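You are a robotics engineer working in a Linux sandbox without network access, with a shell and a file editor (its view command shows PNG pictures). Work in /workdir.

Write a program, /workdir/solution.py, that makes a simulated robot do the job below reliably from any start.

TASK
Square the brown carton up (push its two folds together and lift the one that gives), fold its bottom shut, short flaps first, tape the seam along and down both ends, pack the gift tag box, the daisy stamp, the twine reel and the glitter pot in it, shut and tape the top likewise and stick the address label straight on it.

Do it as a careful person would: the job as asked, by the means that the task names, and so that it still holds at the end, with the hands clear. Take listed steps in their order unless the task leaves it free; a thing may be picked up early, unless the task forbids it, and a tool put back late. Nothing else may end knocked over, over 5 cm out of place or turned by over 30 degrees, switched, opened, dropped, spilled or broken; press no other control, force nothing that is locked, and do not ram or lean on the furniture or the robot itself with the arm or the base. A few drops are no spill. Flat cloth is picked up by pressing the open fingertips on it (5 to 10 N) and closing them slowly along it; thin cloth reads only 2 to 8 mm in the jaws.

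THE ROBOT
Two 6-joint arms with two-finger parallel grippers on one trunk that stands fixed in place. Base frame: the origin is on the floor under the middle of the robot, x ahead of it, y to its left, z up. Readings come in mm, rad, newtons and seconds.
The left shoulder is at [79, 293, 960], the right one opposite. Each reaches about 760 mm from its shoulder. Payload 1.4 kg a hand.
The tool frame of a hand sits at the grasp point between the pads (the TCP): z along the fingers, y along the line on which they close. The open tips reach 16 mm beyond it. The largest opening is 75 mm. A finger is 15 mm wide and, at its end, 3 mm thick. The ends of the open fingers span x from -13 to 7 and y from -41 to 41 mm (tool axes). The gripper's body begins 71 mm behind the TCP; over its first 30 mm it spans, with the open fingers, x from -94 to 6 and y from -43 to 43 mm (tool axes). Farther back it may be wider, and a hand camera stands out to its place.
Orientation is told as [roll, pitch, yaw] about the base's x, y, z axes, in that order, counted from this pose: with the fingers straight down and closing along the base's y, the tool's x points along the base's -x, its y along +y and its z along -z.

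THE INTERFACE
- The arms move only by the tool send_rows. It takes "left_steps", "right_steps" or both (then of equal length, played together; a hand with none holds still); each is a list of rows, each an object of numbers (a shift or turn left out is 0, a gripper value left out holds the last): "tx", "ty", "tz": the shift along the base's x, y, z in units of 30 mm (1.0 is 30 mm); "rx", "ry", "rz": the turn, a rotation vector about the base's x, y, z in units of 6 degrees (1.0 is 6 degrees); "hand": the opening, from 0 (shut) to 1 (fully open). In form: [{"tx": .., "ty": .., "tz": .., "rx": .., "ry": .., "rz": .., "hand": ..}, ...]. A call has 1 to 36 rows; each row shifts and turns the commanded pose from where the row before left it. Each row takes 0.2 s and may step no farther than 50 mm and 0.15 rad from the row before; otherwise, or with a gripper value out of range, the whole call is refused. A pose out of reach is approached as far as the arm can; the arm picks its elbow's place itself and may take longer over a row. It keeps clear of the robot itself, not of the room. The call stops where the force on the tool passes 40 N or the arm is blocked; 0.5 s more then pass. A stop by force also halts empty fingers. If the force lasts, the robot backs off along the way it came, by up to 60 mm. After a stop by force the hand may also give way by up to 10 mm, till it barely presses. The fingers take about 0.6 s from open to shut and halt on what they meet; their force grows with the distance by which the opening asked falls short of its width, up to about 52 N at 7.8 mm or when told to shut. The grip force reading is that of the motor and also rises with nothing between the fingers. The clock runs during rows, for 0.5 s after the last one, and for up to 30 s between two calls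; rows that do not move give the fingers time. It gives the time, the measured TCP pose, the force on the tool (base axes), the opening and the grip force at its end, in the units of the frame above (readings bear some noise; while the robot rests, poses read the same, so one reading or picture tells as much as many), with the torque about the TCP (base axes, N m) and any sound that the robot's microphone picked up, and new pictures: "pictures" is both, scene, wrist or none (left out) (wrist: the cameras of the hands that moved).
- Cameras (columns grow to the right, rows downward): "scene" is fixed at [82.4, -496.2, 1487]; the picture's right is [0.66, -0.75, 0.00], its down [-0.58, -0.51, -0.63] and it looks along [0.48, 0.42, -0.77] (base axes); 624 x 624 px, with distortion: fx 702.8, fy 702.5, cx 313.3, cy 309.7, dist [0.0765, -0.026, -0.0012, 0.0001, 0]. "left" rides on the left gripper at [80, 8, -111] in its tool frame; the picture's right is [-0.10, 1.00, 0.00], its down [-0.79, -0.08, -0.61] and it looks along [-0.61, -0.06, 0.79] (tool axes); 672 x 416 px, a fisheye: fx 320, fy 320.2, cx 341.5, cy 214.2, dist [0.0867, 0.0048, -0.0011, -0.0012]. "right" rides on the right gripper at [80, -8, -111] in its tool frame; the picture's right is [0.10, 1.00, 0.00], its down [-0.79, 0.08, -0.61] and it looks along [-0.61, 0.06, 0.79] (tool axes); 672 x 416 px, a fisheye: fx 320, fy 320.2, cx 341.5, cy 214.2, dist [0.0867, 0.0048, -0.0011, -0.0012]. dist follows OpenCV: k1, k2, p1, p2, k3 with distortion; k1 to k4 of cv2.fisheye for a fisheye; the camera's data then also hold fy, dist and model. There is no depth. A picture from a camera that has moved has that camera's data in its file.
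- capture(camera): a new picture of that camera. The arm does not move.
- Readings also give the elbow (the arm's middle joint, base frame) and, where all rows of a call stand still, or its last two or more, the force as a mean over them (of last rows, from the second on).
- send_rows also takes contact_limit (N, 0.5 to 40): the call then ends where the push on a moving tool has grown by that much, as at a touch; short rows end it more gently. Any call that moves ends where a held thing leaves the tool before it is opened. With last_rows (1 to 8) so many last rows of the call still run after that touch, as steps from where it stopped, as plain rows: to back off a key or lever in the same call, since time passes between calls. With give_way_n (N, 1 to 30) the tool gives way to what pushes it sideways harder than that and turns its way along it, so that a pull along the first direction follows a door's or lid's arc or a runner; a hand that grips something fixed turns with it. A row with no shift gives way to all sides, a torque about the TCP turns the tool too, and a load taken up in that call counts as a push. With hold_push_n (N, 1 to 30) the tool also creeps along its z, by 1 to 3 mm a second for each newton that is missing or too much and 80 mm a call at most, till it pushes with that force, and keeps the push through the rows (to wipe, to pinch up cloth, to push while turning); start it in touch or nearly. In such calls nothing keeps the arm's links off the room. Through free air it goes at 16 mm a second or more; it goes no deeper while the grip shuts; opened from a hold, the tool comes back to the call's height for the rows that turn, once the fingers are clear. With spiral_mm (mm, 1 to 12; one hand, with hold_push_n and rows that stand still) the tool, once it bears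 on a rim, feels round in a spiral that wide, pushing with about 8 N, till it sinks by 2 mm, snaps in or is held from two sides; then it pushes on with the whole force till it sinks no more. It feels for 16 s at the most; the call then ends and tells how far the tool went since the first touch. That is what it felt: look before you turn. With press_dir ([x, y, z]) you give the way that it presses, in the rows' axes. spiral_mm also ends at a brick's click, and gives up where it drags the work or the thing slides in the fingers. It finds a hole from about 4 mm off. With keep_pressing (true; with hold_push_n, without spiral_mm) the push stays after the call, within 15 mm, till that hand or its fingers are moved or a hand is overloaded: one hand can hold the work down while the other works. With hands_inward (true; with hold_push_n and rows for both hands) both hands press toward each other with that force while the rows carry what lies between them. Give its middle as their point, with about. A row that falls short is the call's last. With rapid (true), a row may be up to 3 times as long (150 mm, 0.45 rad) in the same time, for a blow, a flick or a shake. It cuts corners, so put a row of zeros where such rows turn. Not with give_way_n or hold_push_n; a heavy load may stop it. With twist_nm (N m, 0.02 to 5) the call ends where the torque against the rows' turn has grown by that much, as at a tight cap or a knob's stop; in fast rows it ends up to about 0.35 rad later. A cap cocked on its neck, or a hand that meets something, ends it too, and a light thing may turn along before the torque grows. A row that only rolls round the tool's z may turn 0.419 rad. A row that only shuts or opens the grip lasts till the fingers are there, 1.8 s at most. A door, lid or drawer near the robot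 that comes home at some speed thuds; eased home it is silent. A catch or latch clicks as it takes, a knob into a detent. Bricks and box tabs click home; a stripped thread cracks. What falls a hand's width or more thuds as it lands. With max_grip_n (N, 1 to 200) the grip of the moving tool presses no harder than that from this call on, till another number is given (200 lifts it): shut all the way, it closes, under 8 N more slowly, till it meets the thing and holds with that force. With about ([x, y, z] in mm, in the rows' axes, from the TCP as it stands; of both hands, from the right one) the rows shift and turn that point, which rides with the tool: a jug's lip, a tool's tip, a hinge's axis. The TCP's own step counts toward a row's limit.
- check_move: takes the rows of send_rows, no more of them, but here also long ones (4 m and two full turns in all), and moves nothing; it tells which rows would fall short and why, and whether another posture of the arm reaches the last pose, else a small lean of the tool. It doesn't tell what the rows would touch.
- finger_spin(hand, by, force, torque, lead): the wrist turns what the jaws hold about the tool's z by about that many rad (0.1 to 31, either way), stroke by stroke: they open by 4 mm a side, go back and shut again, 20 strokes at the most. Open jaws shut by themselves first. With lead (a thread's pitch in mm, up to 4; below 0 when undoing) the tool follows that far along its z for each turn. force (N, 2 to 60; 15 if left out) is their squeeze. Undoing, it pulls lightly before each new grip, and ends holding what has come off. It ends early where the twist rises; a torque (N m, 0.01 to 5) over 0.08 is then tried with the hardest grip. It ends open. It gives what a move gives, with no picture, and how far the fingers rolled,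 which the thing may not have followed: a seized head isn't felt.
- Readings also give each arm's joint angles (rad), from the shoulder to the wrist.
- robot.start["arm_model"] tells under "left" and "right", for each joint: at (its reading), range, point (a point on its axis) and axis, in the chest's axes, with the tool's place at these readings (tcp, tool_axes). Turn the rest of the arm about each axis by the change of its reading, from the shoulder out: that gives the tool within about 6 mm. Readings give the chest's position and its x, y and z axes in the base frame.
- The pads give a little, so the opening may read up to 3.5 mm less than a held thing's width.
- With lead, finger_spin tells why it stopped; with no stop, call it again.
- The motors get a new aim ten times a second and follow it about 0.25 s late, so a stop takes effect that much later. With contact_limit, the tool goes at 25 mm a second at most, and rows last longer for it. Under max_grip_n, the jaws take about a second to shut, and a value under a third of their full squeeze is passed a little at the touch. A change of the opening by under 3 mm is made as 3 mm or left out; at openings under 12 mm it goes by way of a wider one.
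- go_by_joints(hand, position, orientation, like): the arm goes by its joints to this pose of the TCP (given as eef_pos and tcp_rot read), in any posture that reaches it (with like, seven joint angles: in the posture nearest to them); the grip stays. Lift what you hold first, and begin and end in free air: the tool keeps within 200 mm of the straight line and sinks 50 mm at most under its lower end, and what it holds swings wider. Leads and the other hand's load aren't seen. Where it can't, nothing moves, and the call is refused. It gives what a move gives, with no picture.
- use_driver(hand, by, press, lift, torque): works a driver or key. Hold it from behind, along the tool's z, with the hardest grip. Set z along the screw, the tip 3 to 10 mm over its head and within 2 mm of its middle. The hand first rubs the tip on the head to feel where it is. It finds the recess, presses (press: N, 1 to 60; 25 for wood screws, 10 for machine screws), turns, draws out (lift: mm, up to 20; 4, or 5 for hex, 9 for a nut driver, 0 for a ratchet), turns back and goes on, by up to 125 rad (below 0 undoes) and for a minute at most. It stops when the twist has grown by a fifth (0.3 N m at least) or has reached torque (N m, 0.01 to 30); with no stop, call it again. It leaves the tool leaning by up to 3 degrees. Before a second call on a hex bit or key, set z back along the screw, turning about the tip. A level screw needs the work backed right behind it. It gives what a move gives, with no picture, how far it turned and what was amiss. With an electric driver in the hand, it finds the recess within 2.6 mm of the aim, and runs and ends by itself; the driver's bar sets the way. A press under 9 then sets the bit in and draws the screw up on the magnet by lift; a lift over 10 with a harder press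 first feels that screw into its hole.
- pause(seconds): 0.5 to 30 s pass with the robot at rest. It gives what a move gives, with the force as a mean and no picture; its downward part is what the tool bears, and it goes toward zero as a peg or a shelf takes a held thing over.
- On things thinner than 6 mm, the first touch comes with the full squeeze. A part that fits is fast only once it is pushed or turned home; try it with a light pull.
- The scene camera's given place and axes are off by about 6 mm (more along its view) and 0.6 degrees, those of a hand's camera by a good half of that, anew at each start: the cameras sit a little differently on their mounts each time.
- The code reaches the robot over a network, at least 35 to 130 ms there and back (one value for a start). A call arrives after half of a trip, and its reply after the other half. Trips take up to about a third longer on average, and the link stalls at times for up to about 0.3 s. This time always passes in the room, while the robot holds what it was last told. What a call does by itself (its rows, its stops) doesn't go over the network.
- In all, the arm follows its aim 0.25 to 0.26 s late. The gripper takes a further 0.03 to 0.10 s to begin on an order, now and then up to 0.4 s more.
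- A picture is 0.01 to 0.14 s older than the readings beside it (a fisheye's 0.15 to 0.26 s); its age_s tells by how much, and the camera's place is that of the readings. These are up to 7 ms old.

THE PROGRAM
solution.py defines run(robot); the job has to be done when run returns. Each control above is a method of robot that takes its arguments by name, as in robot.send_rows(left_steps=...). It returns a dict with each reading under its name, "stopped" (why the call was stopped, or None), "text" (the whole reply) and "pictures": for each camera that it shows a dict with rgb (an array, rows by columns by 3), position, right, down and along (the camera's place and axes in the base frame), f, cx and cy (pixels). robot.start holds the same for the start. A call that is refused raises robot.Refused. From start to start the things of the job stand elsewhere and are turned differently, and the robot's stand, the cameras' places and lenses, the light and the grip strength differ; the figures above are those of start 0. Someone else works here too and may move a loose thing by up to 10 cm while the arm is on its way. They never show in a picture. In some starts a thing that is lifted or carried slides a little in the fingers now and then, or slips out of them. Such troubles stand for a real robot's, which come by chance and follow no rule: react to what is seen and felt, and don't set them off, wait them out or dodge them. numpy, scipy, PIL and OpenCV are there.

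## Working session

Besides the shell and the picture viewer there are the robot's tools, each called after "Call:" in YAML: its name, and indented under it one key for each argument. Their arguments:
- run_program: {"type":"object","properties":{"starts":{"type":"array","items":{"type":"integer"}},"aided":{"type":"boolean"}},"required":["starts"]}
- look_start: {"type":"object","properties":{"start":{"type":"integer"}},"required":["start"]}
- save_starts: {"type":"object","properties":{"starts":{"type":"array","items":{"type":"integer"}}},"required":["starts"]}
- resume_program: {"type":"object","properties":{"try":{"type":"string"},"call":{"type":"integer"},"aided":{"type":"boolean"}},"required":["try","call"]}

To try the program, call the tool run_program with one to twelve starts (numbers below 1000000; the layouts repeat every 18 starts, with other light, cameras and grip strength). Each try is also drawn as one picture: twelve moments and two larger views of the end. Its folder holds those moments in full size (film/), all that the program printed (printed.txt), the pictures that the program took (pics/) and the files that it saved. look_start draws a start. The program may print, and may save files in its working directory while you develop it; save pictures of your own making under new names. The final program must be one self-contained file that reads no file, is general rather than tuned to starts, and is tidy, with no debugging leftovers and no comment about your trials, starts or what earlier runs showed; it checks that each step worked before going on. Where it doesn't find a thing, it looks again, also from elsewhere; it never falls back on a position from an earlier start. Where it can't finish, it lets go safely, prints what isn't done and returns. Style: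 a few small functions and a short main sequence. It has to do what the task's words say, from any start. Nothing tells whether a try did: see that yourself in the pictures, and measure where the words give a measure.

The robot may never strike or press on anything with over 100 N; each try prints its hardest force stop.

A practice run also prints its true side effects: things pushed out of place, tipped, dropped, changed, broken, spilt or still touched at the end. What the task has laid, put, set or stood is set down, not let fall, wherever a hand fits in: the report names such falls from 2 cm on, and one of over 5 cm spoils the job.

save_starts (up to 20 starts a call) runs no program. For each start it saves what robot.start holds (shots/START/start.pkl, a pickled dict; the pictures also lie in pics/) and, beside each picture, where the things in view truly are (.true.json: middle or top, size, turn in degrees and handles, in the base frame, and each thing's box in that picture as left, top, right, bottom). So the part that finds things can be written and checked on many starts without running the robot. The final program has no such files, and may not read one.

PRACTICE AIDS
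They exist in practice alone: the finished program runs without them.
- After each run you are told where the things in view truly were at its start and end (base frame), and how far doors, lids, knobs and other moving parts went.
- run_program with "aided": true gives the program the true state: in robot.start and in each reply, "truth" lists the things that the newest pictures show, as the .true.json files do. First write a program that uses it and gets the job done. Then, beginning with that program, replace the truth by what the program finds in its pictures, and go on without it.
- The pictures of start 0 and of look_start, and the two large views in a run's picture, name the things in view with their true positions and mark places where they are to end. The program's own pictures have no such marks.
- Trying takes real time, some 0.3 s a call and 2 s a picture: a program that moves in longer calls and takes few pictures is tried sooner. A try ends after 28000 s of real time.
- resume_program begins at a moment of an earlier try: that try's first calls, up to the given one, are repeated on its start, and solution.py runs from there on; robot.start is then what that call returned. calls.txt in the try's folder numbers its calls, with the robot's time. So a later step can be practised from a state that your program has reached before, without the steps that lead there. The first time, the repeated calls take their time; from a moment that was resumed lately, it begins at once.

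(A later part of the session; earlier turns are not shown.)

```bash
cd /workdir; cat src/e_find.py src/g_gun.py
```

```text
# ---------------------------------------------------------------- finding things by their colours and shapes

def box(x0, x1, y0, y1):
    return vec([x0, y0], [x1, y0], [x1, y1], [x0, y1])


def disc(radius, at=(0, 0)):
    return at + radius * turn(Z, np.arange(0, 360, 10))[:, :2, 0]


def coloured(view, hues=(0, 360), saturations=(0, 1), values=(0, 1), gaps=1):
    """The pixels of a colour, with gaps of so many pixels closed."""
    h, s, v = hsv(view.rgb)
    mask = ((h - hues[0]) % 360 <= hues[1] - hues[0]) & (s >= saturations[0]) & (s <= saturations[1]) & (v >= values[0]) & (v <= values[1])
    return cv2.morphologyEx(np.uint8(mask), cv2.MORPH_CLOSE, cv2.getStructuringElement(cv2.MORPH_ELLIPSE, (int(gaps) | 1,) * 2)) > 0


def darker(view, reach):
    """The pixels that are much darker than most within so many pixels."""
    light = view.rgb.max(2)
    return light < 0.75 * cv2.medianBlur(light, 2 * int(reach / 2) + 3)


def layers_of(name, view, scale):
    """A thing as layers from the bottom up, each (the pixels of its colour if it has one, bottom, top, outline). Scale is in pixels a mm."""
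    if name == "gun":
        blue, orange = coloured(view, (195, 290), (0.1, 1), (0.12, 1)), coloured(view, (12, 45), (0.55, 1), (0.25, 1))
        return [(blue, 14, 14, box(-153, -20, -28, -4)), (orange, -24, 24, disc(54, (37, 12))), (blue, 27, 27, disc(37, (37, 12)))]
    if name == "feeder":
        return [(coloured(view, saturations=(0, 0.5), values=(0, 0.4)), -70, -5, box(-30, 82, -55, 55)), *layers_of("label", view, scale)]
    if name == "label":
        return [(coloured(view, saturations=(0, 0.2), values=(0.55, 1), gaps=12 * scale), 0, 0, box(-57, 57, -38, 38))]
    if name == "tray":
        return [(tan(view) + green(view) == 0, 6, 6, box(-90, 90, -90, 90))]
    if name == "gift tag box":
        return [(coloured(view, (165, 200), (0.22, 1), (0.12, 1), 16 * scale), 0, 28, box(-35, 35, -22.5, 22.5))]
    if name == "daisy stamp":
        return [(coloured(view, (15, 55), (0.2, 0.7), (0.36, 1)), 4, 25, box(-25, 25, -18, 18)), (coloured(view, (-60, 90), values=(0, 0.38)), 25, 25, disc(12))]
    if name == "twine reel":
        return [(coloured(view, (-25, 14), (0.45, 1), (0.1, 1)), 2, 32, disc(18.5)), (None, 33, 34, disc(22)), (darker(view, 20 * scale), 34, 34, disc(4.8))]
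    return [(coloured(view, (30, 60), (0.62, 1), (0.2, 1)), 0, 23, disc(19)), (coloured(view, (0, 360), (0, 0.25), (0, 0.4), 7 * scale), 23, 34, disc(20))]


def stamps_of(parts, size, rim):
    """Patterns for layers, each given as polygons and hiding those after it: positive inside it, negative on a rim around it."""
    ring, drawn, stamps = cv2.getStructuringElement(cv2.MORPH_ELLIPSE, (2 * rim + 1,) * 2), np.zeros((size, size), np.uint8), []
    for polygons in parts:
        above = drawn.copy()
        for polygon in polygons:
            cv2.fillPoly(drawn, [np.int32(16 * polygon)], 1, shift=4)
        shape = np.float32(drawn - above)
        inner, outer = shape - 0.7 * cv2.erode(shape, ring), cv2.dilate(shape, ring) - shape
        stamps.append((inner / (inner.sum() + 1) - outer / (outer.sum() + 1)) * np.sqrt(inner.sum()))
    return stamps


def match(view, name, guess, reach, angles, step, rim=8):
    """The pose near a guess in which a thing fits a picture best, and how well it fits where it is not hidden: 1 is perfect."""
    eye = apply(inv(guess), view.T[:3, 3])
    layers = layers_of(name, view, view.focal[0] / np.linalg.norm(eye))[::-1]
    level = layers[0][2]
    slices = [[eye[:2] + (outline @ turn(Z, angle)[:2, :2].T - eye[:2]) * ((eye[2] - level) / (eye[2] - np.linspace(bottom, top, 12)))[:, None, None]
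               for _, bottom, top, outline in layers] for angle in angles]
    size = int((max(np.abs(part).max() for parts in slices for part in parts) + rim) / step) + 1
    span = step * np.arange(-size - int(reach / step), size + int(reach / step) + 1)
    telling = [k for k, layer in enumerate(layers) if layer[0] is not None]
    charts = np.array([view.rectify((2 * layers[k][0].astype(np.float32) - 1) * view.clear, guess @ pose(level * Z), span, span) for k in telling])
    stamps = np.array([stamps_of([part / step + size for part in parts], 2 * size + 1, int(rim / step)) for parts in slices])[:, telling]
    scores = np.array([sum(cv2.matchTemplate(*pair, cv2.TM_CCORR) for pair in zip(charts, each)) / np.abs(each).sum() for each in stamps])
    scores -= np.abs(angles)[:, None, None] / 3000
    top = np.unravel_index(scores.argmax(), scores.shape)
    nearby = tuple(slice(max(i - 3, 0), i + 4) for i in top)
    k, row, column = np.array(ndimage.center_of_mass(np.maximum(scores[nearby] - scores[top] + 0.02, 0))) + [part.start for part in nearby]
    products = stamps[top[0]] * charts[:, top[1]:top[1] + 2 * size + 1, top[2]:top[2] + 2 * size + 1]
    shown = np.abs(products[-1]).sum() >= 0.25 * np.abs(stamps[top[0], -1]).sum()
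    place = guess @ flat_pose(span[size] + step * column, span[size] + step * row, np.interp(k, range(len(angles)), angles), 0)
    return place, shown * products.sum() / max(np.abs(products).sum(), 0.6 * np.abs(stamps[top[0]]).sum())


def spot(view, name, guess, reach=150):
    """Searches a picture for a thing, first widely and then finely."""
    widest = {"twine reel": 0, "glitter pot": 0, "gift tag box": 90, "daisy stamp": 90}.get(name, 40)
    place, _ = match(view, name, guess, reach, np.arange(-widest, widest + 1, 5), 2)
    return match(view, "label" if name == "feeder" else name, place, 8, np.arange(-6, 7) if widest else [0], 0.8)


def find_leaflet(view, mat):
    """The frame of the leaning leaflet, at its lower edge."""
    xs, ys = np.arange(90, 300, 2.0), np.arange(-120, 160, 5.0)
    white = view.rectify(coloured(view, saturations=(0, 0.22), values=(0.4, 1)).astype(np.float32), mat, xs, ys)
    edge = xs[np.argmax(cv2.blur(white, (5, 1)) > 0.7, axis=1)] - 3
    slope, place = stats.siegelslopes(edge, ys)
    return mat @ flat_pose(place, 0, -np.degrees(np.arctan(slope)), 0) @ pose(-10 * X, turn(Y, 42))


def find(rig, name, arm=None, reach=150):
    """Looks for a thing near where it was thought to be, with the scene camera or a hand's. Tells whether it was seen."""
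    if rig.robot is None:
        return True
    view = rig.look(arm)
    place, score = spot(view, name, rig.places[name], reach)
    noted(rig, name, view, place, score)
    if score > 0.48:
        rig.places[name] = place
    return score > 0.48


def reach_for(rig, arm, name, way_to, opening):
    """Brings the open hand over a thing, looks from there and follows it if it has been moved. Returns the way down to it."""
    rig.grip({arm: opening})
    for _ in range(4):
        place = rig.places[name]
        way = way_to(place)
        rig.travel(arm, way[0], within=2)
        rig.expect(find(rig, name, arm, 110) or find(rig, name), f"the {name} is not to be seen")
        if within(place, rig.places[name], 10, 8):
            return rig.places[name] @ inv(place) @ way
    raise Trouble(f"the {name} does not stay in one place")


def set_free(rig, arm, opening):
    """Opens the hand on a thing that it has set down, notes its place and draws back."""
    name, place = arm.load, arm.goal @ inv(arm.grip)
    arm.unload()
    rig.go({arm: [arm.goal]})
    rig.grip({arm: opening}, max_grip_n=200)
    rig.move({arm: pose(50 * Z) @ arm.goal}, speed=15, within=6)
    rig.places[name] = flat_pose(*place[:2, 3], heading(place), TABLE + (29 if name == "gun" else 2))


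def put_back(rig, arm):
    """Sets the thing in a hand down where it was taken."""
    rig.travel(arm, pose(30 * Z) @ arm.taken_at, speed=25)
    rig.move({arm: arm.taken_at}, speed=6)
    set_free(rig, arm, min(arm.width / 75 + 0.35, 1))


# ---------------------------------------------------------------- the tape gun

ROLLER, ROLL = vec(142, -48, 0), vec(37, 12, 0)
GUN = vec(*[[x, -16, 0, 19] for x in range(-140, -20, 25)], *[[37 + 28 * np.cos(a), 12 + 28 * np.sin(a), 0, 32] for a in np.arange(7) * 0.9],
          [100, 0, 0, 27], [120, -30, 14, 14], [120, -30, -14, 14], [142, -48, 14, 13], [142, -48, -14, 13])


def gun_grip(at, lean, side):
    """The hand's pose on the handle, in the gun's frame: leaning toward the roll, the camera on the roll's side or not."""
    return pose((at, -16, -6), facing(turn(Y, -lean) @ -Z, side * X))


WORK_GRIP = gun_grip(-42, 0, 1)


def gun_on_seam(y, z, degrees):
    """The gun's pose in the carton's frame, with its roller at y, z and its nose pointing at an angle from the seam."""
    nose = turn(X, degrees) @ Y
    R = np.column_stack([nose, np.cross(nose, X), -X])
    return pose(vec(0, y, z) - R @ ROLLER, R)


def hold_gun(arm, grip):
    """Tells the arm that it holds the gun by this grip."""
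    arm.load, arm.grip, arm.taken_at = "gun", grip, arm.goal
    arm.held = np.column_stack([apply(inv(grip), GUN[:, :3]), GUN[:, 3]])
    arm.weight, arm.weight_at, arm.point = 4.0, apply(inv(grip), (25, 0, 0)), apply(inv(grip), ROLLER)


def gun_room(rig, guns):
    """How far the gun in these poses stays from other things, and its weight from the table's edge."""
    bodies = (guns[..., None, :, :] @ pose(GUN[:, :3]))[..., :3, 3]
    gaps = distances(bodies, rig.fixtures(*rig.carton.blocks(), but=("table", "gun"))) - GUN[:, 3]
    return np.minimum(gaps.min(-1), apply(inv(rig.mat), bodies)[..., 5:, 0].min(-1) - TABLE_EDGE - 5)


def gun_berths(rig):
    """Places for the lying gun from which the hand can take it for work, and what each costs."""
    grid = itertools.product(range(-230, 101, 15), range(-420, -139, 20), range(-135, 136, 15))
    places = rig.mat @ np.array([flat_pose(*numbers, 29) for numbers in grid]) @ pose(-WORK_GRIP[:3, 3] * (1, 1, 0))
    places = places[gun_room(rig, places) > 12]
    marks = rate(rig.right, pose(vec(0, 60)[:, None] * Z) @ (places @ WORK_GRIP)[:, None], rig.fixtures(but=["gun"]), 0.7)
    inward = (inv(rig.mat) @ places[:, None] @ pose(GUN[:, :3]))[..., 1, 3].max(1) + MAT[1] + 30
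    costs = np.array([gap(rig.places["gun"], place) @ (0.04, 0.04) for place in places]) + np.maximum(inward, 0) / 10 - np.minimum(marks, 4)
    order = np.argsort(costs + 999 * (marks < 1))[:min(120, (marks >= 1).sum())]
    rig.expect(len(order), "there is no place from which the tape gun can be taken")
    return places[order], costs[order]


def take_gun(rig, way_to):
    """Takes the gun by its handle, on a way that depends on its place. Returns that way."""
    arm = rig.right
    way = reach_for(rig, arm, "gun", way_to, 0.7)
    rig.move({arm: way[1]}, speed=15, within=1.5)
    rig.grip({arm: 0}, rows=6)
    note("gun width", arm.width)
    rig.expect(19 < arm.width < 26, "the fingers missed the tape gun's handle")
    hold_gun(arm, inv(rig.places.pop("gun")) @ way[1])
    return way


def swing_gun(rig, places, costs):
    """Takes the lying gun with the camera behind it, and slides it to the best of these places."""
    arm = rig.right
    grips = np.array([gun_grip(at, lean, -1) for at in (-70, -95, -120) for lean in range(0, 61, 15)])

    def way_to(start):
        guns = np.array([slide(start, place, (0, 0, 0, 0.33, 0.67, 1, 1, 1)) for place in places])
        paths = pose(vec(60, 0, 8, 8, 8, 8, 0, 50)[:, None] * Z) @ guns[:, None] @ grips[:, None]
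        tight = 5 * np.maximum(8 - gun_room(rig, guns[:, 3:6]).min(1), 0)
        return rig.choose(arm, paths.reshape(-1, 8, 4, 4), rig.carton.blocks(), 0.7, ((costs + tight)[:, None] - grips[:, 0, 3] / 10).ravel(), ["gun"])

    way = take_gun(rig, way_to)
    rig.go({arm: way[2:-1]}, speed=10)
    rig.move({arm: way[-2]}, speed=6, within=8)
    set_free(rig, arm, 0.7)


def plan_work_grip(rig, place):
    return best(rig.right, pose(vec([60, 0])[..., None] * Z) @ place @ WORK_GRIP, rig.fixtures(*rig.carton.blocks(), but=["gun"]), 0.7)


def lift_gun(rig):
    take_gun(rig, lambda place: rig.adopt(rig.right, *plan_work_grip(rig, place)))
    rig.move({rig.right: pose(30 * Z) @ rig.right.goal}, speed=10)


def back_wall(rig):
    """Sets the left hand's open fingertips against the left end."""
    arm, carton = rig.left, rig.carton
    leans, yaws, sides = vec(*itertools.product(range(35, 96, 5), (0, -8, 8), (1, -1))).T
    axes = carton.T[:3, :3] @ turn(X, -leans) @ turn(Y, yaws) @ turn(Z, 90 - 90 * sides) @ facing(-Z, Y)
    paths = touch(apply(carton.T, [(0, HALF[1] + out, TOP - 22) for out in (25, 1)]), carton.T[:3, 1], axes[:, None])[0]
    plan = rig.choose(arm, paths, carton.blocks() + arm_blocks(rig.right), 1, np.abs(leans - 80) / 4 + np.abs(yaws) / 2)
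    rig.grip({arm: 1})
    approach(rig, {arm: plan}, 3)
    rig.move({arm: plan[1]}, speed=10, within=2)


def hold_seam(rig):
    """Closes both long flaps with the left hand's fingers, drawing them together toward the seam."""
    arm, carton = rig.left, rig.carton
    lean, y = vec(*itertools.product(range(10, 61, 5), (50, 75))).T
    axes = carton.T[:3, :3] @ turn(X, -lean) @ facing(-Z, Y)
    paths = touch(apply(carton.T, y[:, None, None] * Y + (TOP + vec(72, 35, 15, 0))[:, None] * Z), Z, axes[:, None])[0]
    shut = carton.moved()
    shut.folds.update({(kind, side, 1): 90 for kind, side in PANELS})
    plan = rig.choose(arm, paths, shut.blocks() + arm_blocks(rig.right), 1, weakness(arm, paths[:, -1], 14) + y / 25)
    rig.travel(arm, plan[0], within=2)
    for T, press, opening in zip([*plan[1:], plan[-1]], (2, 5, 7, 11), (1, 0.7, 0.4, 0.3)):
        arm.opening = opening
        rig.work({arm: [(T, -press * Z)]}, most=3)
    carton.folds = shut.folds


def steady(rig, stops, press):
    """Presses the left hand's fingertips on the taped top, clear of the gun's further way."""
    guns = rig.carton.T @ np.array([gun_on_seam(*stop[:3]) for stop in stops[::2]])
    things = [part for T in guns for part in blocks_of("gun", T) + arm_blocks(rig.right, T @ WORK_GRIP, 0.3)]
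    press_top(rig, rig.left, vec(*[(x, y, x / 9) for x in (0, 20, 40, 60) for y in (-60, -30, 0, 30, 60)]), press, things)


def roll(rig, stops, backing=0.0, press=0.0, speed=6):
    """Takes the roller through stops (y, z, the nose's angle, push along y, push along z). The left hand may back the carton and press on it."""
    (left, right), carton = rig.arms, rig.carton
    pushes = vec(*[(0, *stop[3:]) for stop in stops]) @ carton.T[:3, :3].T
    paths = {right: list(zip(rig.choose(right, carton.T @ np.array([[gun_on_seam(*stop[:3]) for stop in stops]]) @ WORK_GRIP, [], 0.3), pushes))}
    if backing:
        paths[left] = [(left.goal, -backing * push * (1, 1, 0) - press * Z) for push in pushes]
    rig.work(paths, speed, within=4, most=3, helper=left)
    gunlog(rig)


def tape(rig):
    """Runs the gun up the right end, along the seam and down the left end, and cuts the tape there."""
    (left, right), carton = rig.arms, rig.carton
    end, top, low = HALF[1] + 12, TOP + 11, TOP - 48
    rig.travel(right, carton.T @ gun_on_seam(-end - 45, low, 268) @ WORK_GRIP, speed=25)
    back_wall(rig)
    rig.move({right: carton.T @ gun_on_seam(-end - 10, low, 268) @ WORK_GRIP}, speed=10, within=2)
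    roll(rig, [(-end, low, 268, 0, 0), (-end, low, 268, 7, 0), (-end, TOP - 16, 264, 7, 0), (-end, TOP - 14, 264, 0, 0)], 1)
    snap(rig, "wall")
    rig.move({left: pose(25 * carton.T[:3, 1]) @ left.goal}, speed=15)
    glance(rig)
    hold_seam(rig)
    roll(rig, [(-end - 2, TOP + 5, 260, 0, 0), (-end + 8, top + 3, 258, 0, 0), (-98, top, 256, 0, -3), (-95, top, 256, 0, -11)])
    snap(rig, "corner")
    lift_off(rig, left)
    roll(rig, [(y, top, 243 - y / 8, 0.5, -11) for y in (-55, -10, 35, 80)], speed=10)
    snap(rig, "along")
    glance(rig)
    stops = [(80, top, 233, 0, -11), (96, top, 230, 0.5, -9), (104, top, 229, 0.5, -2), (end + 3, top - 3, 228, 0.5, 0), (end + 4, TOP - 14, 226, 0, -0.5),
             (end, TOP - 16, 225, -6, 0), (end, low, 224, -6, -0.5), (end, low, 240, -5, 0), (end, low, 255, -3, 0), (end + 30, low + 10, 255, 0, 0)]
    steady(rig, stops, 25)
    roll(rig, stops[1:5])
    roll(rig, stops[5:7], 0.5, 25)
    snap(rig, "down")
    rig.sounds = ""
    roll(rig, stops[7:9], 0.5, 25)
    note("sounds", rig.sounds)
    roll(rig, stops[9:], 0.5, 25)
    snap(rig, "cut")
    lift_off(rig, left)
```

```bash
cd /workdir; cat src/h_pack.py src/i_label.py; cat build.sh lg.sh; cat dev/harness.py 2>/dev/null || ls dev
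```

```text
# ---------------------------------------------------------------- the goods

# Name: width, height, whether it is round, and its place on the carton's floor.
GOODS = {"gift tag box": (45, 28, False, (41, 26)), "daisy stamp": (36, 25, False, (-17, 34)),
         "twine reel": (44, 34, True, (-16, -35)), "glitter pot": (40, 34, True, (40, -37))}
PAD, FLOOR = vec(-3, 0, 7), -45.5


def item_grip(name, lean):
    """The hand's pose on a thing, in the thing's frame, leaning so that the camera rises."""
    R = turn(Y, lean) @ DOWN
    return pose((GOODS[name][1] - 8) * Z - R @ PAD, R)


def wide_open(name):
    return (GOODS[name][0] + 24) / 75


def plan_stowing(rig, arm, name):
    """How to lean the hand on a thing, and its way down into the carton, which is hardly longer than the hand."""
    carton, (width, _, _, (x, y)) = rig.carton, GOODS[name]
    options = vec(*itertools.product(range(5, 31, 5), (90, -90), (-10, -5, 0, 5, 10), range(-12, 21, 4), (3, 7)))
    lean, side, yaw, tilt, drop = options.T[..., None]
    shares, heights = vec(0, 0.4, 1, 1, 1), vec(160, 110, 70, 35, 0) + drop + width / 2 * np.abs(np.sin(np.radians(tilt)))
    places = pose(vec(0, y, FLOOR) + x * shares[:, None] * X + heights[..., None] * Z, turn(Y, -tilt * shares - 8 * (1 - shares)) @ turn(Z, side + yaw))
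    paths = carton.T @ places @ item_grip(name, lean)
    inside = [part for other, T in rig.packed.items() for part in blocks_of(other, carton.T @ T)]
    marks = rate(arm, paths, rig.fixtures(*carton.blocks(), *inside), (width + 4) / 75, touching=False)
    k = np.argmax(np.where(marks > 0, marks - drop[:, 0] / 12, marks - 9))
    note("stow", name, options[k])
    return lean[k, 0], rig.adopt(arm, 0, marks[k] + 1, paths[k])


def grips_on(name, place, lean):
    """All ways down to a grip on a thing that stands in this place."""
    grips = place @ pose(R=turn(Z, np.arange(0, 360, 15 if GOODS[name][2] else 180))) @ item_grip(name, np.reshape(lean, (-1, 1)))
    return pose(vec(50, 0)[:, None] * Z) @ grips.reshape(-1, 1, 4, 4)


def plan_pick(rig, arm, name, place, lean):
    return best(arm, grips_on(name, place, lean), rig.fixtures(*rig.carton.blocks(), but=[name]), wide_open(name))


def pick(rig, arm, name, lean):
    way = reach_for(rig, arm, name, lambda place: rig.adopt(arm, *plan_pick(rig, arm, name, place, lean)), wide_open(name))
    rig.move({arm: way[1]}, speed=12, within=1.5)
    rig.grip({arm: 0}, rows=7, max_grip_n=20)
    note("width", name, arm.width)
    rig.expect(abs(arm.width + 1 - GOODS[name][0]) < 4, f"the fingers missed the {name}")
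    arm.load, arm.grip, arm.taken_at, arm.held = name, inv(rig.places.pop(name)) @ way[1], way[1], vec([*PAD[:2], 14, 30])
    rig.move({arm: way[0]}, speed=12)


def carry(rig, arm, way):
    """Takes the thing in a hand to the start of a way, and down it."""
    rig.travel(arm, way[0], speed=30, within=2)
    for T in way[1:]:
        rig.move({arm: T}, speed=10, within=2)
    rig.expect(abs(arm.width + 1 - GOODS[arm.load][0]) < 4, f"the {arm.load} has slipped")


def pass_on(rig, arm, name, lean):
    """The other hand sets a thing down on the mat where this one can take it with this lean."""
    giver, leans = rig.other(arm), vec(-30, -15, 0, 15)
    room = rig.fixtures(*rig.carton.blocks(), but=[name])
    spots = np.array([rig.mat @ flat_pose(x, y, yaw, 0) for x in range(-165, 61, 25) for y in range(-10, 191, 25) for yaw in range(0, 360, 30)])
    spots = spots[distances(spots[:, :3, 3] + 15 * Z, rig.fixtures(*rig.carton.blocks(), but=[name, "table"])) > 55]
    takes = rate(arm, np.array([grips_on(name, spot, lean)[0] for spot in spots]), room, wide_open(name))
    takes = takes.reshape(-1, 2, 6).max(1).repeat(2, 0).ravel()
    lays = pose(vec(50, 2)[:, None] * Z) @ (spots @ item_grip(name, leans[:, None]))[:, :, None]
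    firsts = vec(*[plan_pick(rig, giver, name, rig.places[name], each)[1] for each in leans])
    marks = np.minimum(np.minimum(rate(giver, lays.reshape(-1, 2, 4, 4), room, wide_open(name)).reshape(len(leans), -1), takes), firsts[:, None])
    i, j = np.unravel_index(marks.argmax(), marks.shape)
    way = rig.adopt(giver, 0, marks[i, j], lays[i, j])
    rig.rest(arm)
    pick(rig, giver, name, leans[i])
    carry(rig, giver, way)
    set_free(rig, giver, wide_open(name))


def pack(rig, arm, name):
    lean, way = plan_stowing(rig, arm, name)
    if plan_pick(rig, arm, name, rig.places[name], lean)[1] < 0.5:
        pass_on(rig, arm, name, lean)
    rig.rest(rig.other(arm))
    pick(rig, arm, name, lean)
    carry(rig, arm, way)
    snap(rig, "down")
    arm.unload()
    rig.grip({arm: (GOODS[name][0] + 7) / 75}, max_grip_n=200)
    rig.packed[name] = pose((*GOODS[name][3], FLOOR), turn(Z, 90))
    rig.go({arm: way[-2::-1]}, speed=12)


# ---------------------------------------------------------------- the label

LABEL, PINCHED = vec(57, 38), 13
LABEL_PLACE = pose((31, 0, TOP), turn(Z, -90))


def label_ways(frames, tips, dips):
    """Paths of the fingertips through points of a label's frames, jaws above and below it, and what each costs."""
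    options = vec(*itertools.product(dips, (0, -15, 15), (1, -1)))
    axes = np.array([turn(Y, dip) @ turn(Z, yaw) @ facing(X, side * Y) for dip, yaw, side in options])
    return frames @ tip_at(tips, axes[:, None]), options[:, 0] / 6 + np.abs(options[:, 1]) / 8


def plan_label(rig):
    """The left hand's way to peel the label off its feeder, and its way to lay it on the far half of the top, far end first."""
    arm, end = rig.left, (PINCHED - LABEL[0]) * X
    things = rig.fixtures(*rig.carton.blocks(), but=["label"])
    arc = LABEL[0] * X + turn(Y, vec(50, 50, 35, 20, 10, 3, 3)) @ (end - (LABEL[0] - 2) * X) + vec([0, 0, 20], *[[0, 0, 0]] * 5, [-45, 0, 12])
    takes = label_ways(rig.places["feeder"], end + vec([-35, 0, 0], [0, 0, 0], [-5, 0, 35], [-15, 0, 90]), range(10, 56, 5))
    lays = label_ways(rig.carton.T @ LABEL_PLACE, arc, range(25, 66, 5))
    pairs = [[best(arm, paths[k::6], things, opening, costs[k::6]) for (paths, costs), opening in ((takes, 0.35), (lays, 0.1))] for k in range(6)]
    return [rig.adopt(arm, *plan) for plan in max(pairs, key=lambda pair: pair[0][0] + pair[1][0])]


def lay_label(rig):
    left = rig.left
    rig.grip({left: 0.35})
    for _ in range(3):
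        place = rig.places["label"] = rig.places["feeder"]
        take, lay = plan_label(rig)
        rig.travel(left, take[0], within=1.5)
        if not find(rig, "feeder") or within(place, rig.places["feeder"], 5, 4):
            break
    snap(rig, "label", left)
    rig.move({left: take[1]}, speed=8, within=1.5)
    rig.grip({left: 0}, rows=6)
    note("label width", left.width)
    del rig.places["label"]
    rig.go({left: take[2:]}, speed=6)
    left.held = vec([0, 0, 50, 40], [0, 0, 90, 45])
    rig.travel(left, lay[0], speed=25, within=2)
    left.unload()
    snap(rig, "over")
    rig.go({left: lay[1:-1]}, speed=6)
    press_top(rig, rig.right, vec([LABEL_PLACE[0, 3], -10, 0]), 8, arm_blocks(left))
    rig.grip({left: 0.12})
    rig.move({left: lay[-1]}, speed=5)
    for arm in rig.arms:
        lift_off(rig, arm)


def smooth_down(rig, place):
    """Presses the fingertips on the label all over, place by place."""
    spots = vec(*[(x * (1 if y else -1), y, 0) for y in (-26, 0, 26) for x in np.linspace(48, -48, 7)])
    axes = ORIENTATIONS[touch(Z, Z, ORIENTATIONS)[1] > 0.3]
    paths = touch(apply(place, spots), Z, axes[:, None])[0]
    arm, plan = rig.either({arm: best(arm, paths, rig.around(arm), 0, 8 * axes[:, 2, 2]) for arm in rig.arms})
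    rig.grip({arm: 0})
    rig.travel(arm, pose(12 * Z) @ plan[0], within=2)
    rig.go({arm: [goal for T in plan for goal in (pose(9 * Z) @ T, pose(9 * Z) @ T, T, *[(T, -9 * Z)] * 3, T, pose(9 * Z) @ T)]}, speed=20)
    lift_off(rig, arm)
#!/bin/bash
# usage: build.sh experiment [checkpoint file]
cd /workdir; cat src/[a-y]*.py dev/harness.py $1 > solution.py
if [ -n "$2" ]; then echo "CK = '$(base64 -w0 $2)'" >> solution.py; grep "CHECKPOINT $(basename $2 .pkl | cut -c4-) " $(dirname $2)/log.txt; else echo "CK = ''" >> solution.py; fi
python3 -m py_compile solution.py
#!/bin/bash
# lg.sh RUN[:start] [from call] [to call]
r=${1%%:*}; s=${1#*:}; [ "$s" = "$1" ] && s='*'
if [ "$r" = last ]; then d=$(ls -dt /workdir/runs/*_start$s | head -1); else d=$(ls -d /workdir/runs/$(printf %03d $((10#$r)))_start$s | head -1); fi; echo $d
awk -v a=${2:-0} -v b=${3:-99999} -F'[][]' '/^\[/{n=$2+0} n>=a&&n<=b' $d/log.txt | sed 's/array//g; s/np.float64//g; s/  */ /g; s/\[ /[/g; s/\.0,/,/g; s/\. / /g; s/\.\]/]/g' | cut -c1-${W:-260}


# ---- development harness
import pickle, json, os, time, traceback, sys, types, base64
np.set_printoptions(precision=1, suppress=True, linewidth=200)
MOD = sys.modules['job'] = types.ModuleType('job')
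for _n, _c in list(globals().items()):
    if isinstance(_c, type) and _c.__module__ == __name__:
        _c.__module__ = 'job'; setattr(MOD, _n, _c)
class Counted:
    def __init__(self, robot, n=0):
        self._r, self.n, self.start, self.Refused, self.last, self.t = robot, n, robot.start, robot.Refused, robot.start, 0
    def __getattr__(self, name):
        f = getattr(self._r, name)
        def g(**kw):
            self.n += 1
            r = f(**kw)
            self.last = r; self.t = r.get('t', self.t)
            with open('trace.txt', 'a') as o:
                o.write(f"{self.n} t={self.t} {name} {[(k, len(v) if 'steps' in k else v) for k, v in kw.items()]} {where()} stopped={r.get('stopped')} " + ' '.join(f"{s[0].upper()} {r.get(s+'_eef_pos')} F{r.get(s+'_wrist_force')} w{r.get(s+'_gripper_width')}" for s in ('left', 'right') if s+'_steps' in kw) + ' ' + ' | '.join(l for l in r['text'].split('\n') if not any(l.startswith(w) for w in ('t:', 'left_', 'right_', 'chest', 'left joints allow', 'right joints allow', 'taken'))) + '\n')
            if 'truth' in r:
                with open('truth.pkl', 'ab') as o: pickle.dump((self.n, self.t, r['truth']), o)
            return r
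        return g
def where():
    f, names = sys._getframe(2), []
    while f and f.f_code.co_name not in ('persist', 'run'):
        if f.f_code.co_name not in ('play', 'follow', 'go', 'g', 'note', '<lambda>', '<dictcomp>', '<listcomp>', 'adopt', 'choose', 'either'): names.append(f.f_code.co_name)
        f = f.f_back
    return '/'.join(names[::-1])
ROBOT, DEPTH, T0 = [None], [0], time.time()
def note(*a):
    if DEPTH[0] and a[0] != 'rehearsed': return
    if a and isinstance(a[0], str) and a[0] in ('plan', 'STOPPED'): a = (*a, where())
    with open('log.txt', 'a') as o:
        print(f'[{ROBOT[0].n}]', *a, file=o)
_rehearsed = rehearsed
def rehearsed(*a, **k):
    DEPTH[0] += 1
    try: return _rehearsed(*a, **k)
    finally: DEPTH[0] -= 1
def real(f):
    def g(rig, *a, **k):
        if rig.robot is not None:
            try: return f(rig, *a, **k)
            except Exception: note('HOOK FAILED', traceback.format_exc())
    return g
_take = Rig.take
def take(rig, reply):
    _take(rig, reply)
    try:
        for a in rig.arms:
            t = a.load and {t['name']: t for t in reply.get('truth', [])}.get(TRUE.get(a.load, a.load))
            if t:
                with open('held.pkl', 'ab') as o: pickle.dump((rig.robot.n, a.load, a.now(), a.grip, a.width, t), o)
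    except Exception: pass
Rig.take = take
def checkpoint(rig, name):
    r, rig.robot = rig.robot, None
    reply, rig.reply = rig.reply, None
    pickle.dump((r.n, rig), open(f'ck_{name}.pkl', 'wb'))
    rig.robot, rig.reply = r, reply
    note('CHECKPOINT', name, 't', r.t, 'real %.0f cpu %.0f' % (time.time() - T0, time.process_time()))
def begin(robot):
    if not CK:
        ROBOT[0] = Counted(robot)
        return Rig(ROBOT[0])
    n, rig = pickle.loads(base64.b64decode(CK))
    rig.robot = ROBOT[0] = Counted(robot, n)
    fresh = Rig(ROBOT[0])
    for k, v in vars(fresh).items(): vars(rig).setdefault(k, v)
    for a in rig.arms:
        for k, v in vars(fresh.left).items(): vars(a).setdefault(k, v)
    rig.take(rig.robot.pause(seconds=0.5))
    return rig
def things(rig):
    return {t['name'].replace('brown carton ', ''): t for t in rig.robot.last.get('truth', [])}
def angles_of(T):
    return ' '.join(f"{''.join(w[0] for w in n.split()[:2])}{t['now']:.0f}" for n, t in sorted(T.items(), key=lambda i: i[0].split()[1:]) if 'now' in t and abs(t['now']) > 2 and n not in ('right wall', 'back wall'))
def keep(rig, view, name, **more):
    d = dict(vars(view)); d['rgb'] = cv2.imencode('.png', view.rgb[..., ::-1])[1]; d['clear'] = cv2.imencode('.png', np.uint8(view.clear * 255))[1]
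    pickle.dump(dict(view=d, truth=things(rig), carton=rig.carton, places=rig.places, arms={a.side: (a.now(), a.q, a.width) for a in rig.arms}, **more), open(f'v_{rig.robot.n:04d}_{name}.pkl', 'wb'))
@real
def snap(rig, name, arm=None):
    if SNAPS or name == 'trouble':
        keep(rig, rig.look(arm), name)
    brief(rig, name)
@real
def brief(rig, *more):
    T = things(rig); c = T.get('brown carton')
    note('   ', *([vec(*c['centre']), c['yaw'], c['tilt']] if c else []), angles_of(T), *more)
@real
def gunlog(rig):
    R = rig.right; G = inv(rig.carton.T) @ R.now() @ inv(R.grip)
    brief(rig, 'roller', apply(G, ROLLER), 'th %.0f' % (np.degrees(np.arctan2(G[2, 0], G[1, 0])) % 360), 'F', R.force, rig.sounds[-60:].replace('heard:', ''))
TRUE = {'gun': 'blue tape gun', 'feeder': 'address label', 'label': 'address label', 'tray': 'picking tray'}
@real
def noted(rig, name, view, place, score):
    t = things(rig).get(TRUE.get(name, name))
    keep(rig, view, 'find_' + name.split()[-1], thing=name, place=place, score=score)
    note('find', name, 'hand' if view.fisheye else 'scene', 'score %.2f' % score, 'moved', gap(rig.places[name], place), *(['err', place[:2, 3] - t['centre'][:2], '%.1f' % wrap(heading(place) - t['yaw'], 90)] if t else []))
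@real
def located(rig, view, seen):
    T = things(rig); c = T.get('brown carton')
    keep(rig, view, 'carton', seen=seen)
    errs = []
    if c:
        errs = ['err', min([seen.wall('long', s)[:3, 3] - c['centre'] for s in (1, -1)], key=np.linalg.norm), '%.1f' % wrap(np.degrees(np.arctan2(seen.T[1, 1], seen.T[0, 1])) - c['yaw'], 180), 'tilt', c['tilt']]
    note('located', seen.T[:3, 3], 'shear %.1f' % seen.shear, 'moved', gap(rig.carton.T, seen.T), *errs, 'flaps', vec(*[seen.folds[k, s, 1] for k, s in PANELS]), angles_of(T))
@real
def troubled(rig, trouble):
    note('TROUBLE', trouble, '/'.join(f.name for f in traceback.extract_tb(trouble.__traceback__)))
    snap(rig, 'trouble')
    rig.troubles = vars(rig).get('troubles', 0) + 1
    if rig.troubles > MOST_TROUBLES: raise SystemExit
def drive(robot):
    rig = begin(robot)
    try:
        for k, (words, step) in enumerate(STEPS):
            if vars(rig).get('stage', 0) <= k <= STOP:
                rig.stage = k
                checkpoint(rig, str(k)); note('=====', words)
                if not persist(rig, step):
                    note('GAVE UP', words); print('GAVE UP', k, words); return
                rig.stage = k + 1
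        checkpoint(rig, str(rig.stage)); note('ALL DONE'); print('done up to', rig.stage)
    except SystemExit: print('exit at', rig.stage)
    except Exception:
        note('CRASH', traceback.format_exc()); print('CRASH', rig.stage, traceback.format_exc()[-300:])
run, STOP, SNAPS, MOST_TROUBLES = drive, 99, True, 4
```

```bash
cd /workdir; for s in 0 1 2 6 10 11 16; do echo == $s; grep -h "^\[[0-9]*\] located" runs/095_start$s/log.txt | sed 's/.*\(^\[[0-9]*\]\).*flaps/\1/; s/located.*flaps//' | sed 's/  */ /g' | awk '{k=$2 $3 $4 $5 $6; if (k!=p) print; p=k}' | cut -c1-110; done 2>&1 | head -90
```

```text
== 0
[67] [0. 0. 0. 0.] 
[98] [0. 0. 0. 0.] lw37
[114] [0. 0. 0. 0.] lw90
[130] [0. 0. 0. 0.] lw88
[143] [36. 0. 0. 0.] lb31 lw83
[177] [120. 0. 0. 0.] lw87
[193] [120. 27. 0. 0.] lw87
[225] [120. 90. 0. 0.] lb92 rb87 lw87
[273] [120. 90. 33. 0.] lb92 bb31 rb88 lw88
[286] [120. 90. 33. 69.] lb92 fb30 bb31 rb88 lw87
[297] [120. 90. 33. 69.] 
== 1
[67] [0. 0. 0. 0.] 
[111] [0. 0. 0. 0.] lw38
== 2
[71] [0. 0. 0. 0.] 
[85] [0. 0. 0. 0.] lw40
[99] [0. 0. 0. 0.] lw30
[114] [0. 0. 0. 0.] lw88
[130] [33. 0. 0. 0.] lb30 lw84
[166] [114. 0. 0. 0.] lb115 lw87
[180] [114. 30. 0. 0.] rb31 lb88 lw87
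[220] [114. 87. 0. 0.] lb88 rb87 lw87
[260] [114. 87. 33. 0.] lb88 bb31 rb88 lw88
[278] [114. 87. 33. 57.] lb88 fb30 bb30 rb87 lw88
[291] [114. 87. 33. 57.] 
[305] [114. 87. 33. 57.] lw88
== 6
[67] [0. 0. 0. 0.] 
[84] [0. 0. 0. 0.] lw40
[99] [0. 0. 0. 0.] lw32
[114] [0. 0. 0. 0.] lw89
[130] [30. 0. 0. 0.] lb30 lw84
[162] [114. 0. 0. 0.] lb115 lw87
[175] [114. 27. 0. 0.] rb31 lb88 lw87
[210] [114. 27. 0. 0.] 
[225] [114. 27. 0. 0.] lb88 rb88 lw87
[255] [114. 84. 0. 0.] lb88 rb84 lw87
[303] [114. 84. 33. 0.] lb88 bb31 rb85 lw90
[317] [114. 84. 33. 30.] lb88 fb30 bb30 rb86 lw89
[341] [114. 84. 54. 54.] 
[371] [114. 84. 54. 54.] lb88 fb52 bb52 rb88 lw89
[399] [90. 90. 90. 90.] lb90 bb90 fb90 rb90 lw89
[441] [90. 90. 90. 90.] 
[472] [0. 0. 0. 0.] 
[484] [0. 0. 0. 0.] bb90 lb90 lw89
[496] [0. 0. 0. 0.] lb90 bb90 fb90 lw89
[627] [0. 0. 0. 0.] rb90 bb90 lb90 lw89
[723] [84. 0. 0. 0.] rb90 bb90 lb90 lt87 lw89
[757] [84. 84. 0. 0.] lb90 bb90 rb90 lt87 rt83 lw89
[785] [84. 84. 30. 0.] lb90 bb90 rb90 lt87 ft31 rt83 lw89
[799] [84. 84. 30. 24.] lb90 bb90 rb90 lt87 bt31 ft31 rt85 lw90
[824] [84. 84. 54. 51.] 
[851] [84. 84. 54. 51.] lt87 ft53 bt52 rt87 lw90
[874] [90. 90. 90. 90.] bb90 lt90 ft90 bt90 rt90 lw90
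[913] [90. 90. 90. 90.] 
== 10
[64] [0. 0. 0. 0.] 
[123] [0. 0. 0. 0.] lw40
[141] [0. 0. 0. 0.] lw32
[153] [0. 0. 0. 0.] lw89
[167] [0. 0. 0. 0.] lw88
[181] [0. 0. 0. 0.] lb30 lw84
[223] [111. 0. 0. 0.] lb112 lw87
[237] [111. 27. 0. 0.] rb31 lb91 lw87
[268] [111. 108. 0. 0.] lb91 rb88 lw87
[312] [111. 108. 33. 0.] lb91 bb31 rb86 lw89
[326] [111. 108. 33. 48.] lb91 fb31 bb30 rb86 lw89
[352] [111. 108. 54. 57.] 
[385] [111. 108. 54. 57.] lb91 fb53 bb53 rb89 lw87
[416] [90. 90. 90. 90.] lb91 fb90 bb90 rb90 lw87
[453] [90. 90. 90. 90.] 
[485] [0. 0. 0. 0.] 
[498] [0. 0. 0. 0.] bb90 lb90 lw87
[510] [0. 0. 0. 0.] lb90 bb90 fb90 lw87
== 11
[67] [0. 0. 0. 0.] 
[130] [0. 0. 0. 0.] bb-6 lw26
[163] [33. 0. 0. 0.] lb30 bb-6 lw84
[198] [105. 0. 0. 0.] bb-6 lb109 lw87
[215] [105. 30. 0. 0.] rb31 bb-6 lb87 lw88
[229] [105. 30. 0. 0.] 
[242] [105. 30. 0. 0.] lb87 bb-6 rb24 lw87
[272] [105. 90. 0. 0.] lb87 bb-6 rb91 lw87
[328] [105. 90. 33. 0.] lb87 bb31 rb89 lw87
[342] [105. 90. 33. 27.] lb88 fb30 bb31 rb88 lw87
[371] [105. 90. 51. 63.] 
[404] [105. 90. 51. 63.] lb89 fb53 bb53 rb89 lw87
[431] [90. 90. 90. 90.] lb90 fb90 bb90 rb90 lw87
```

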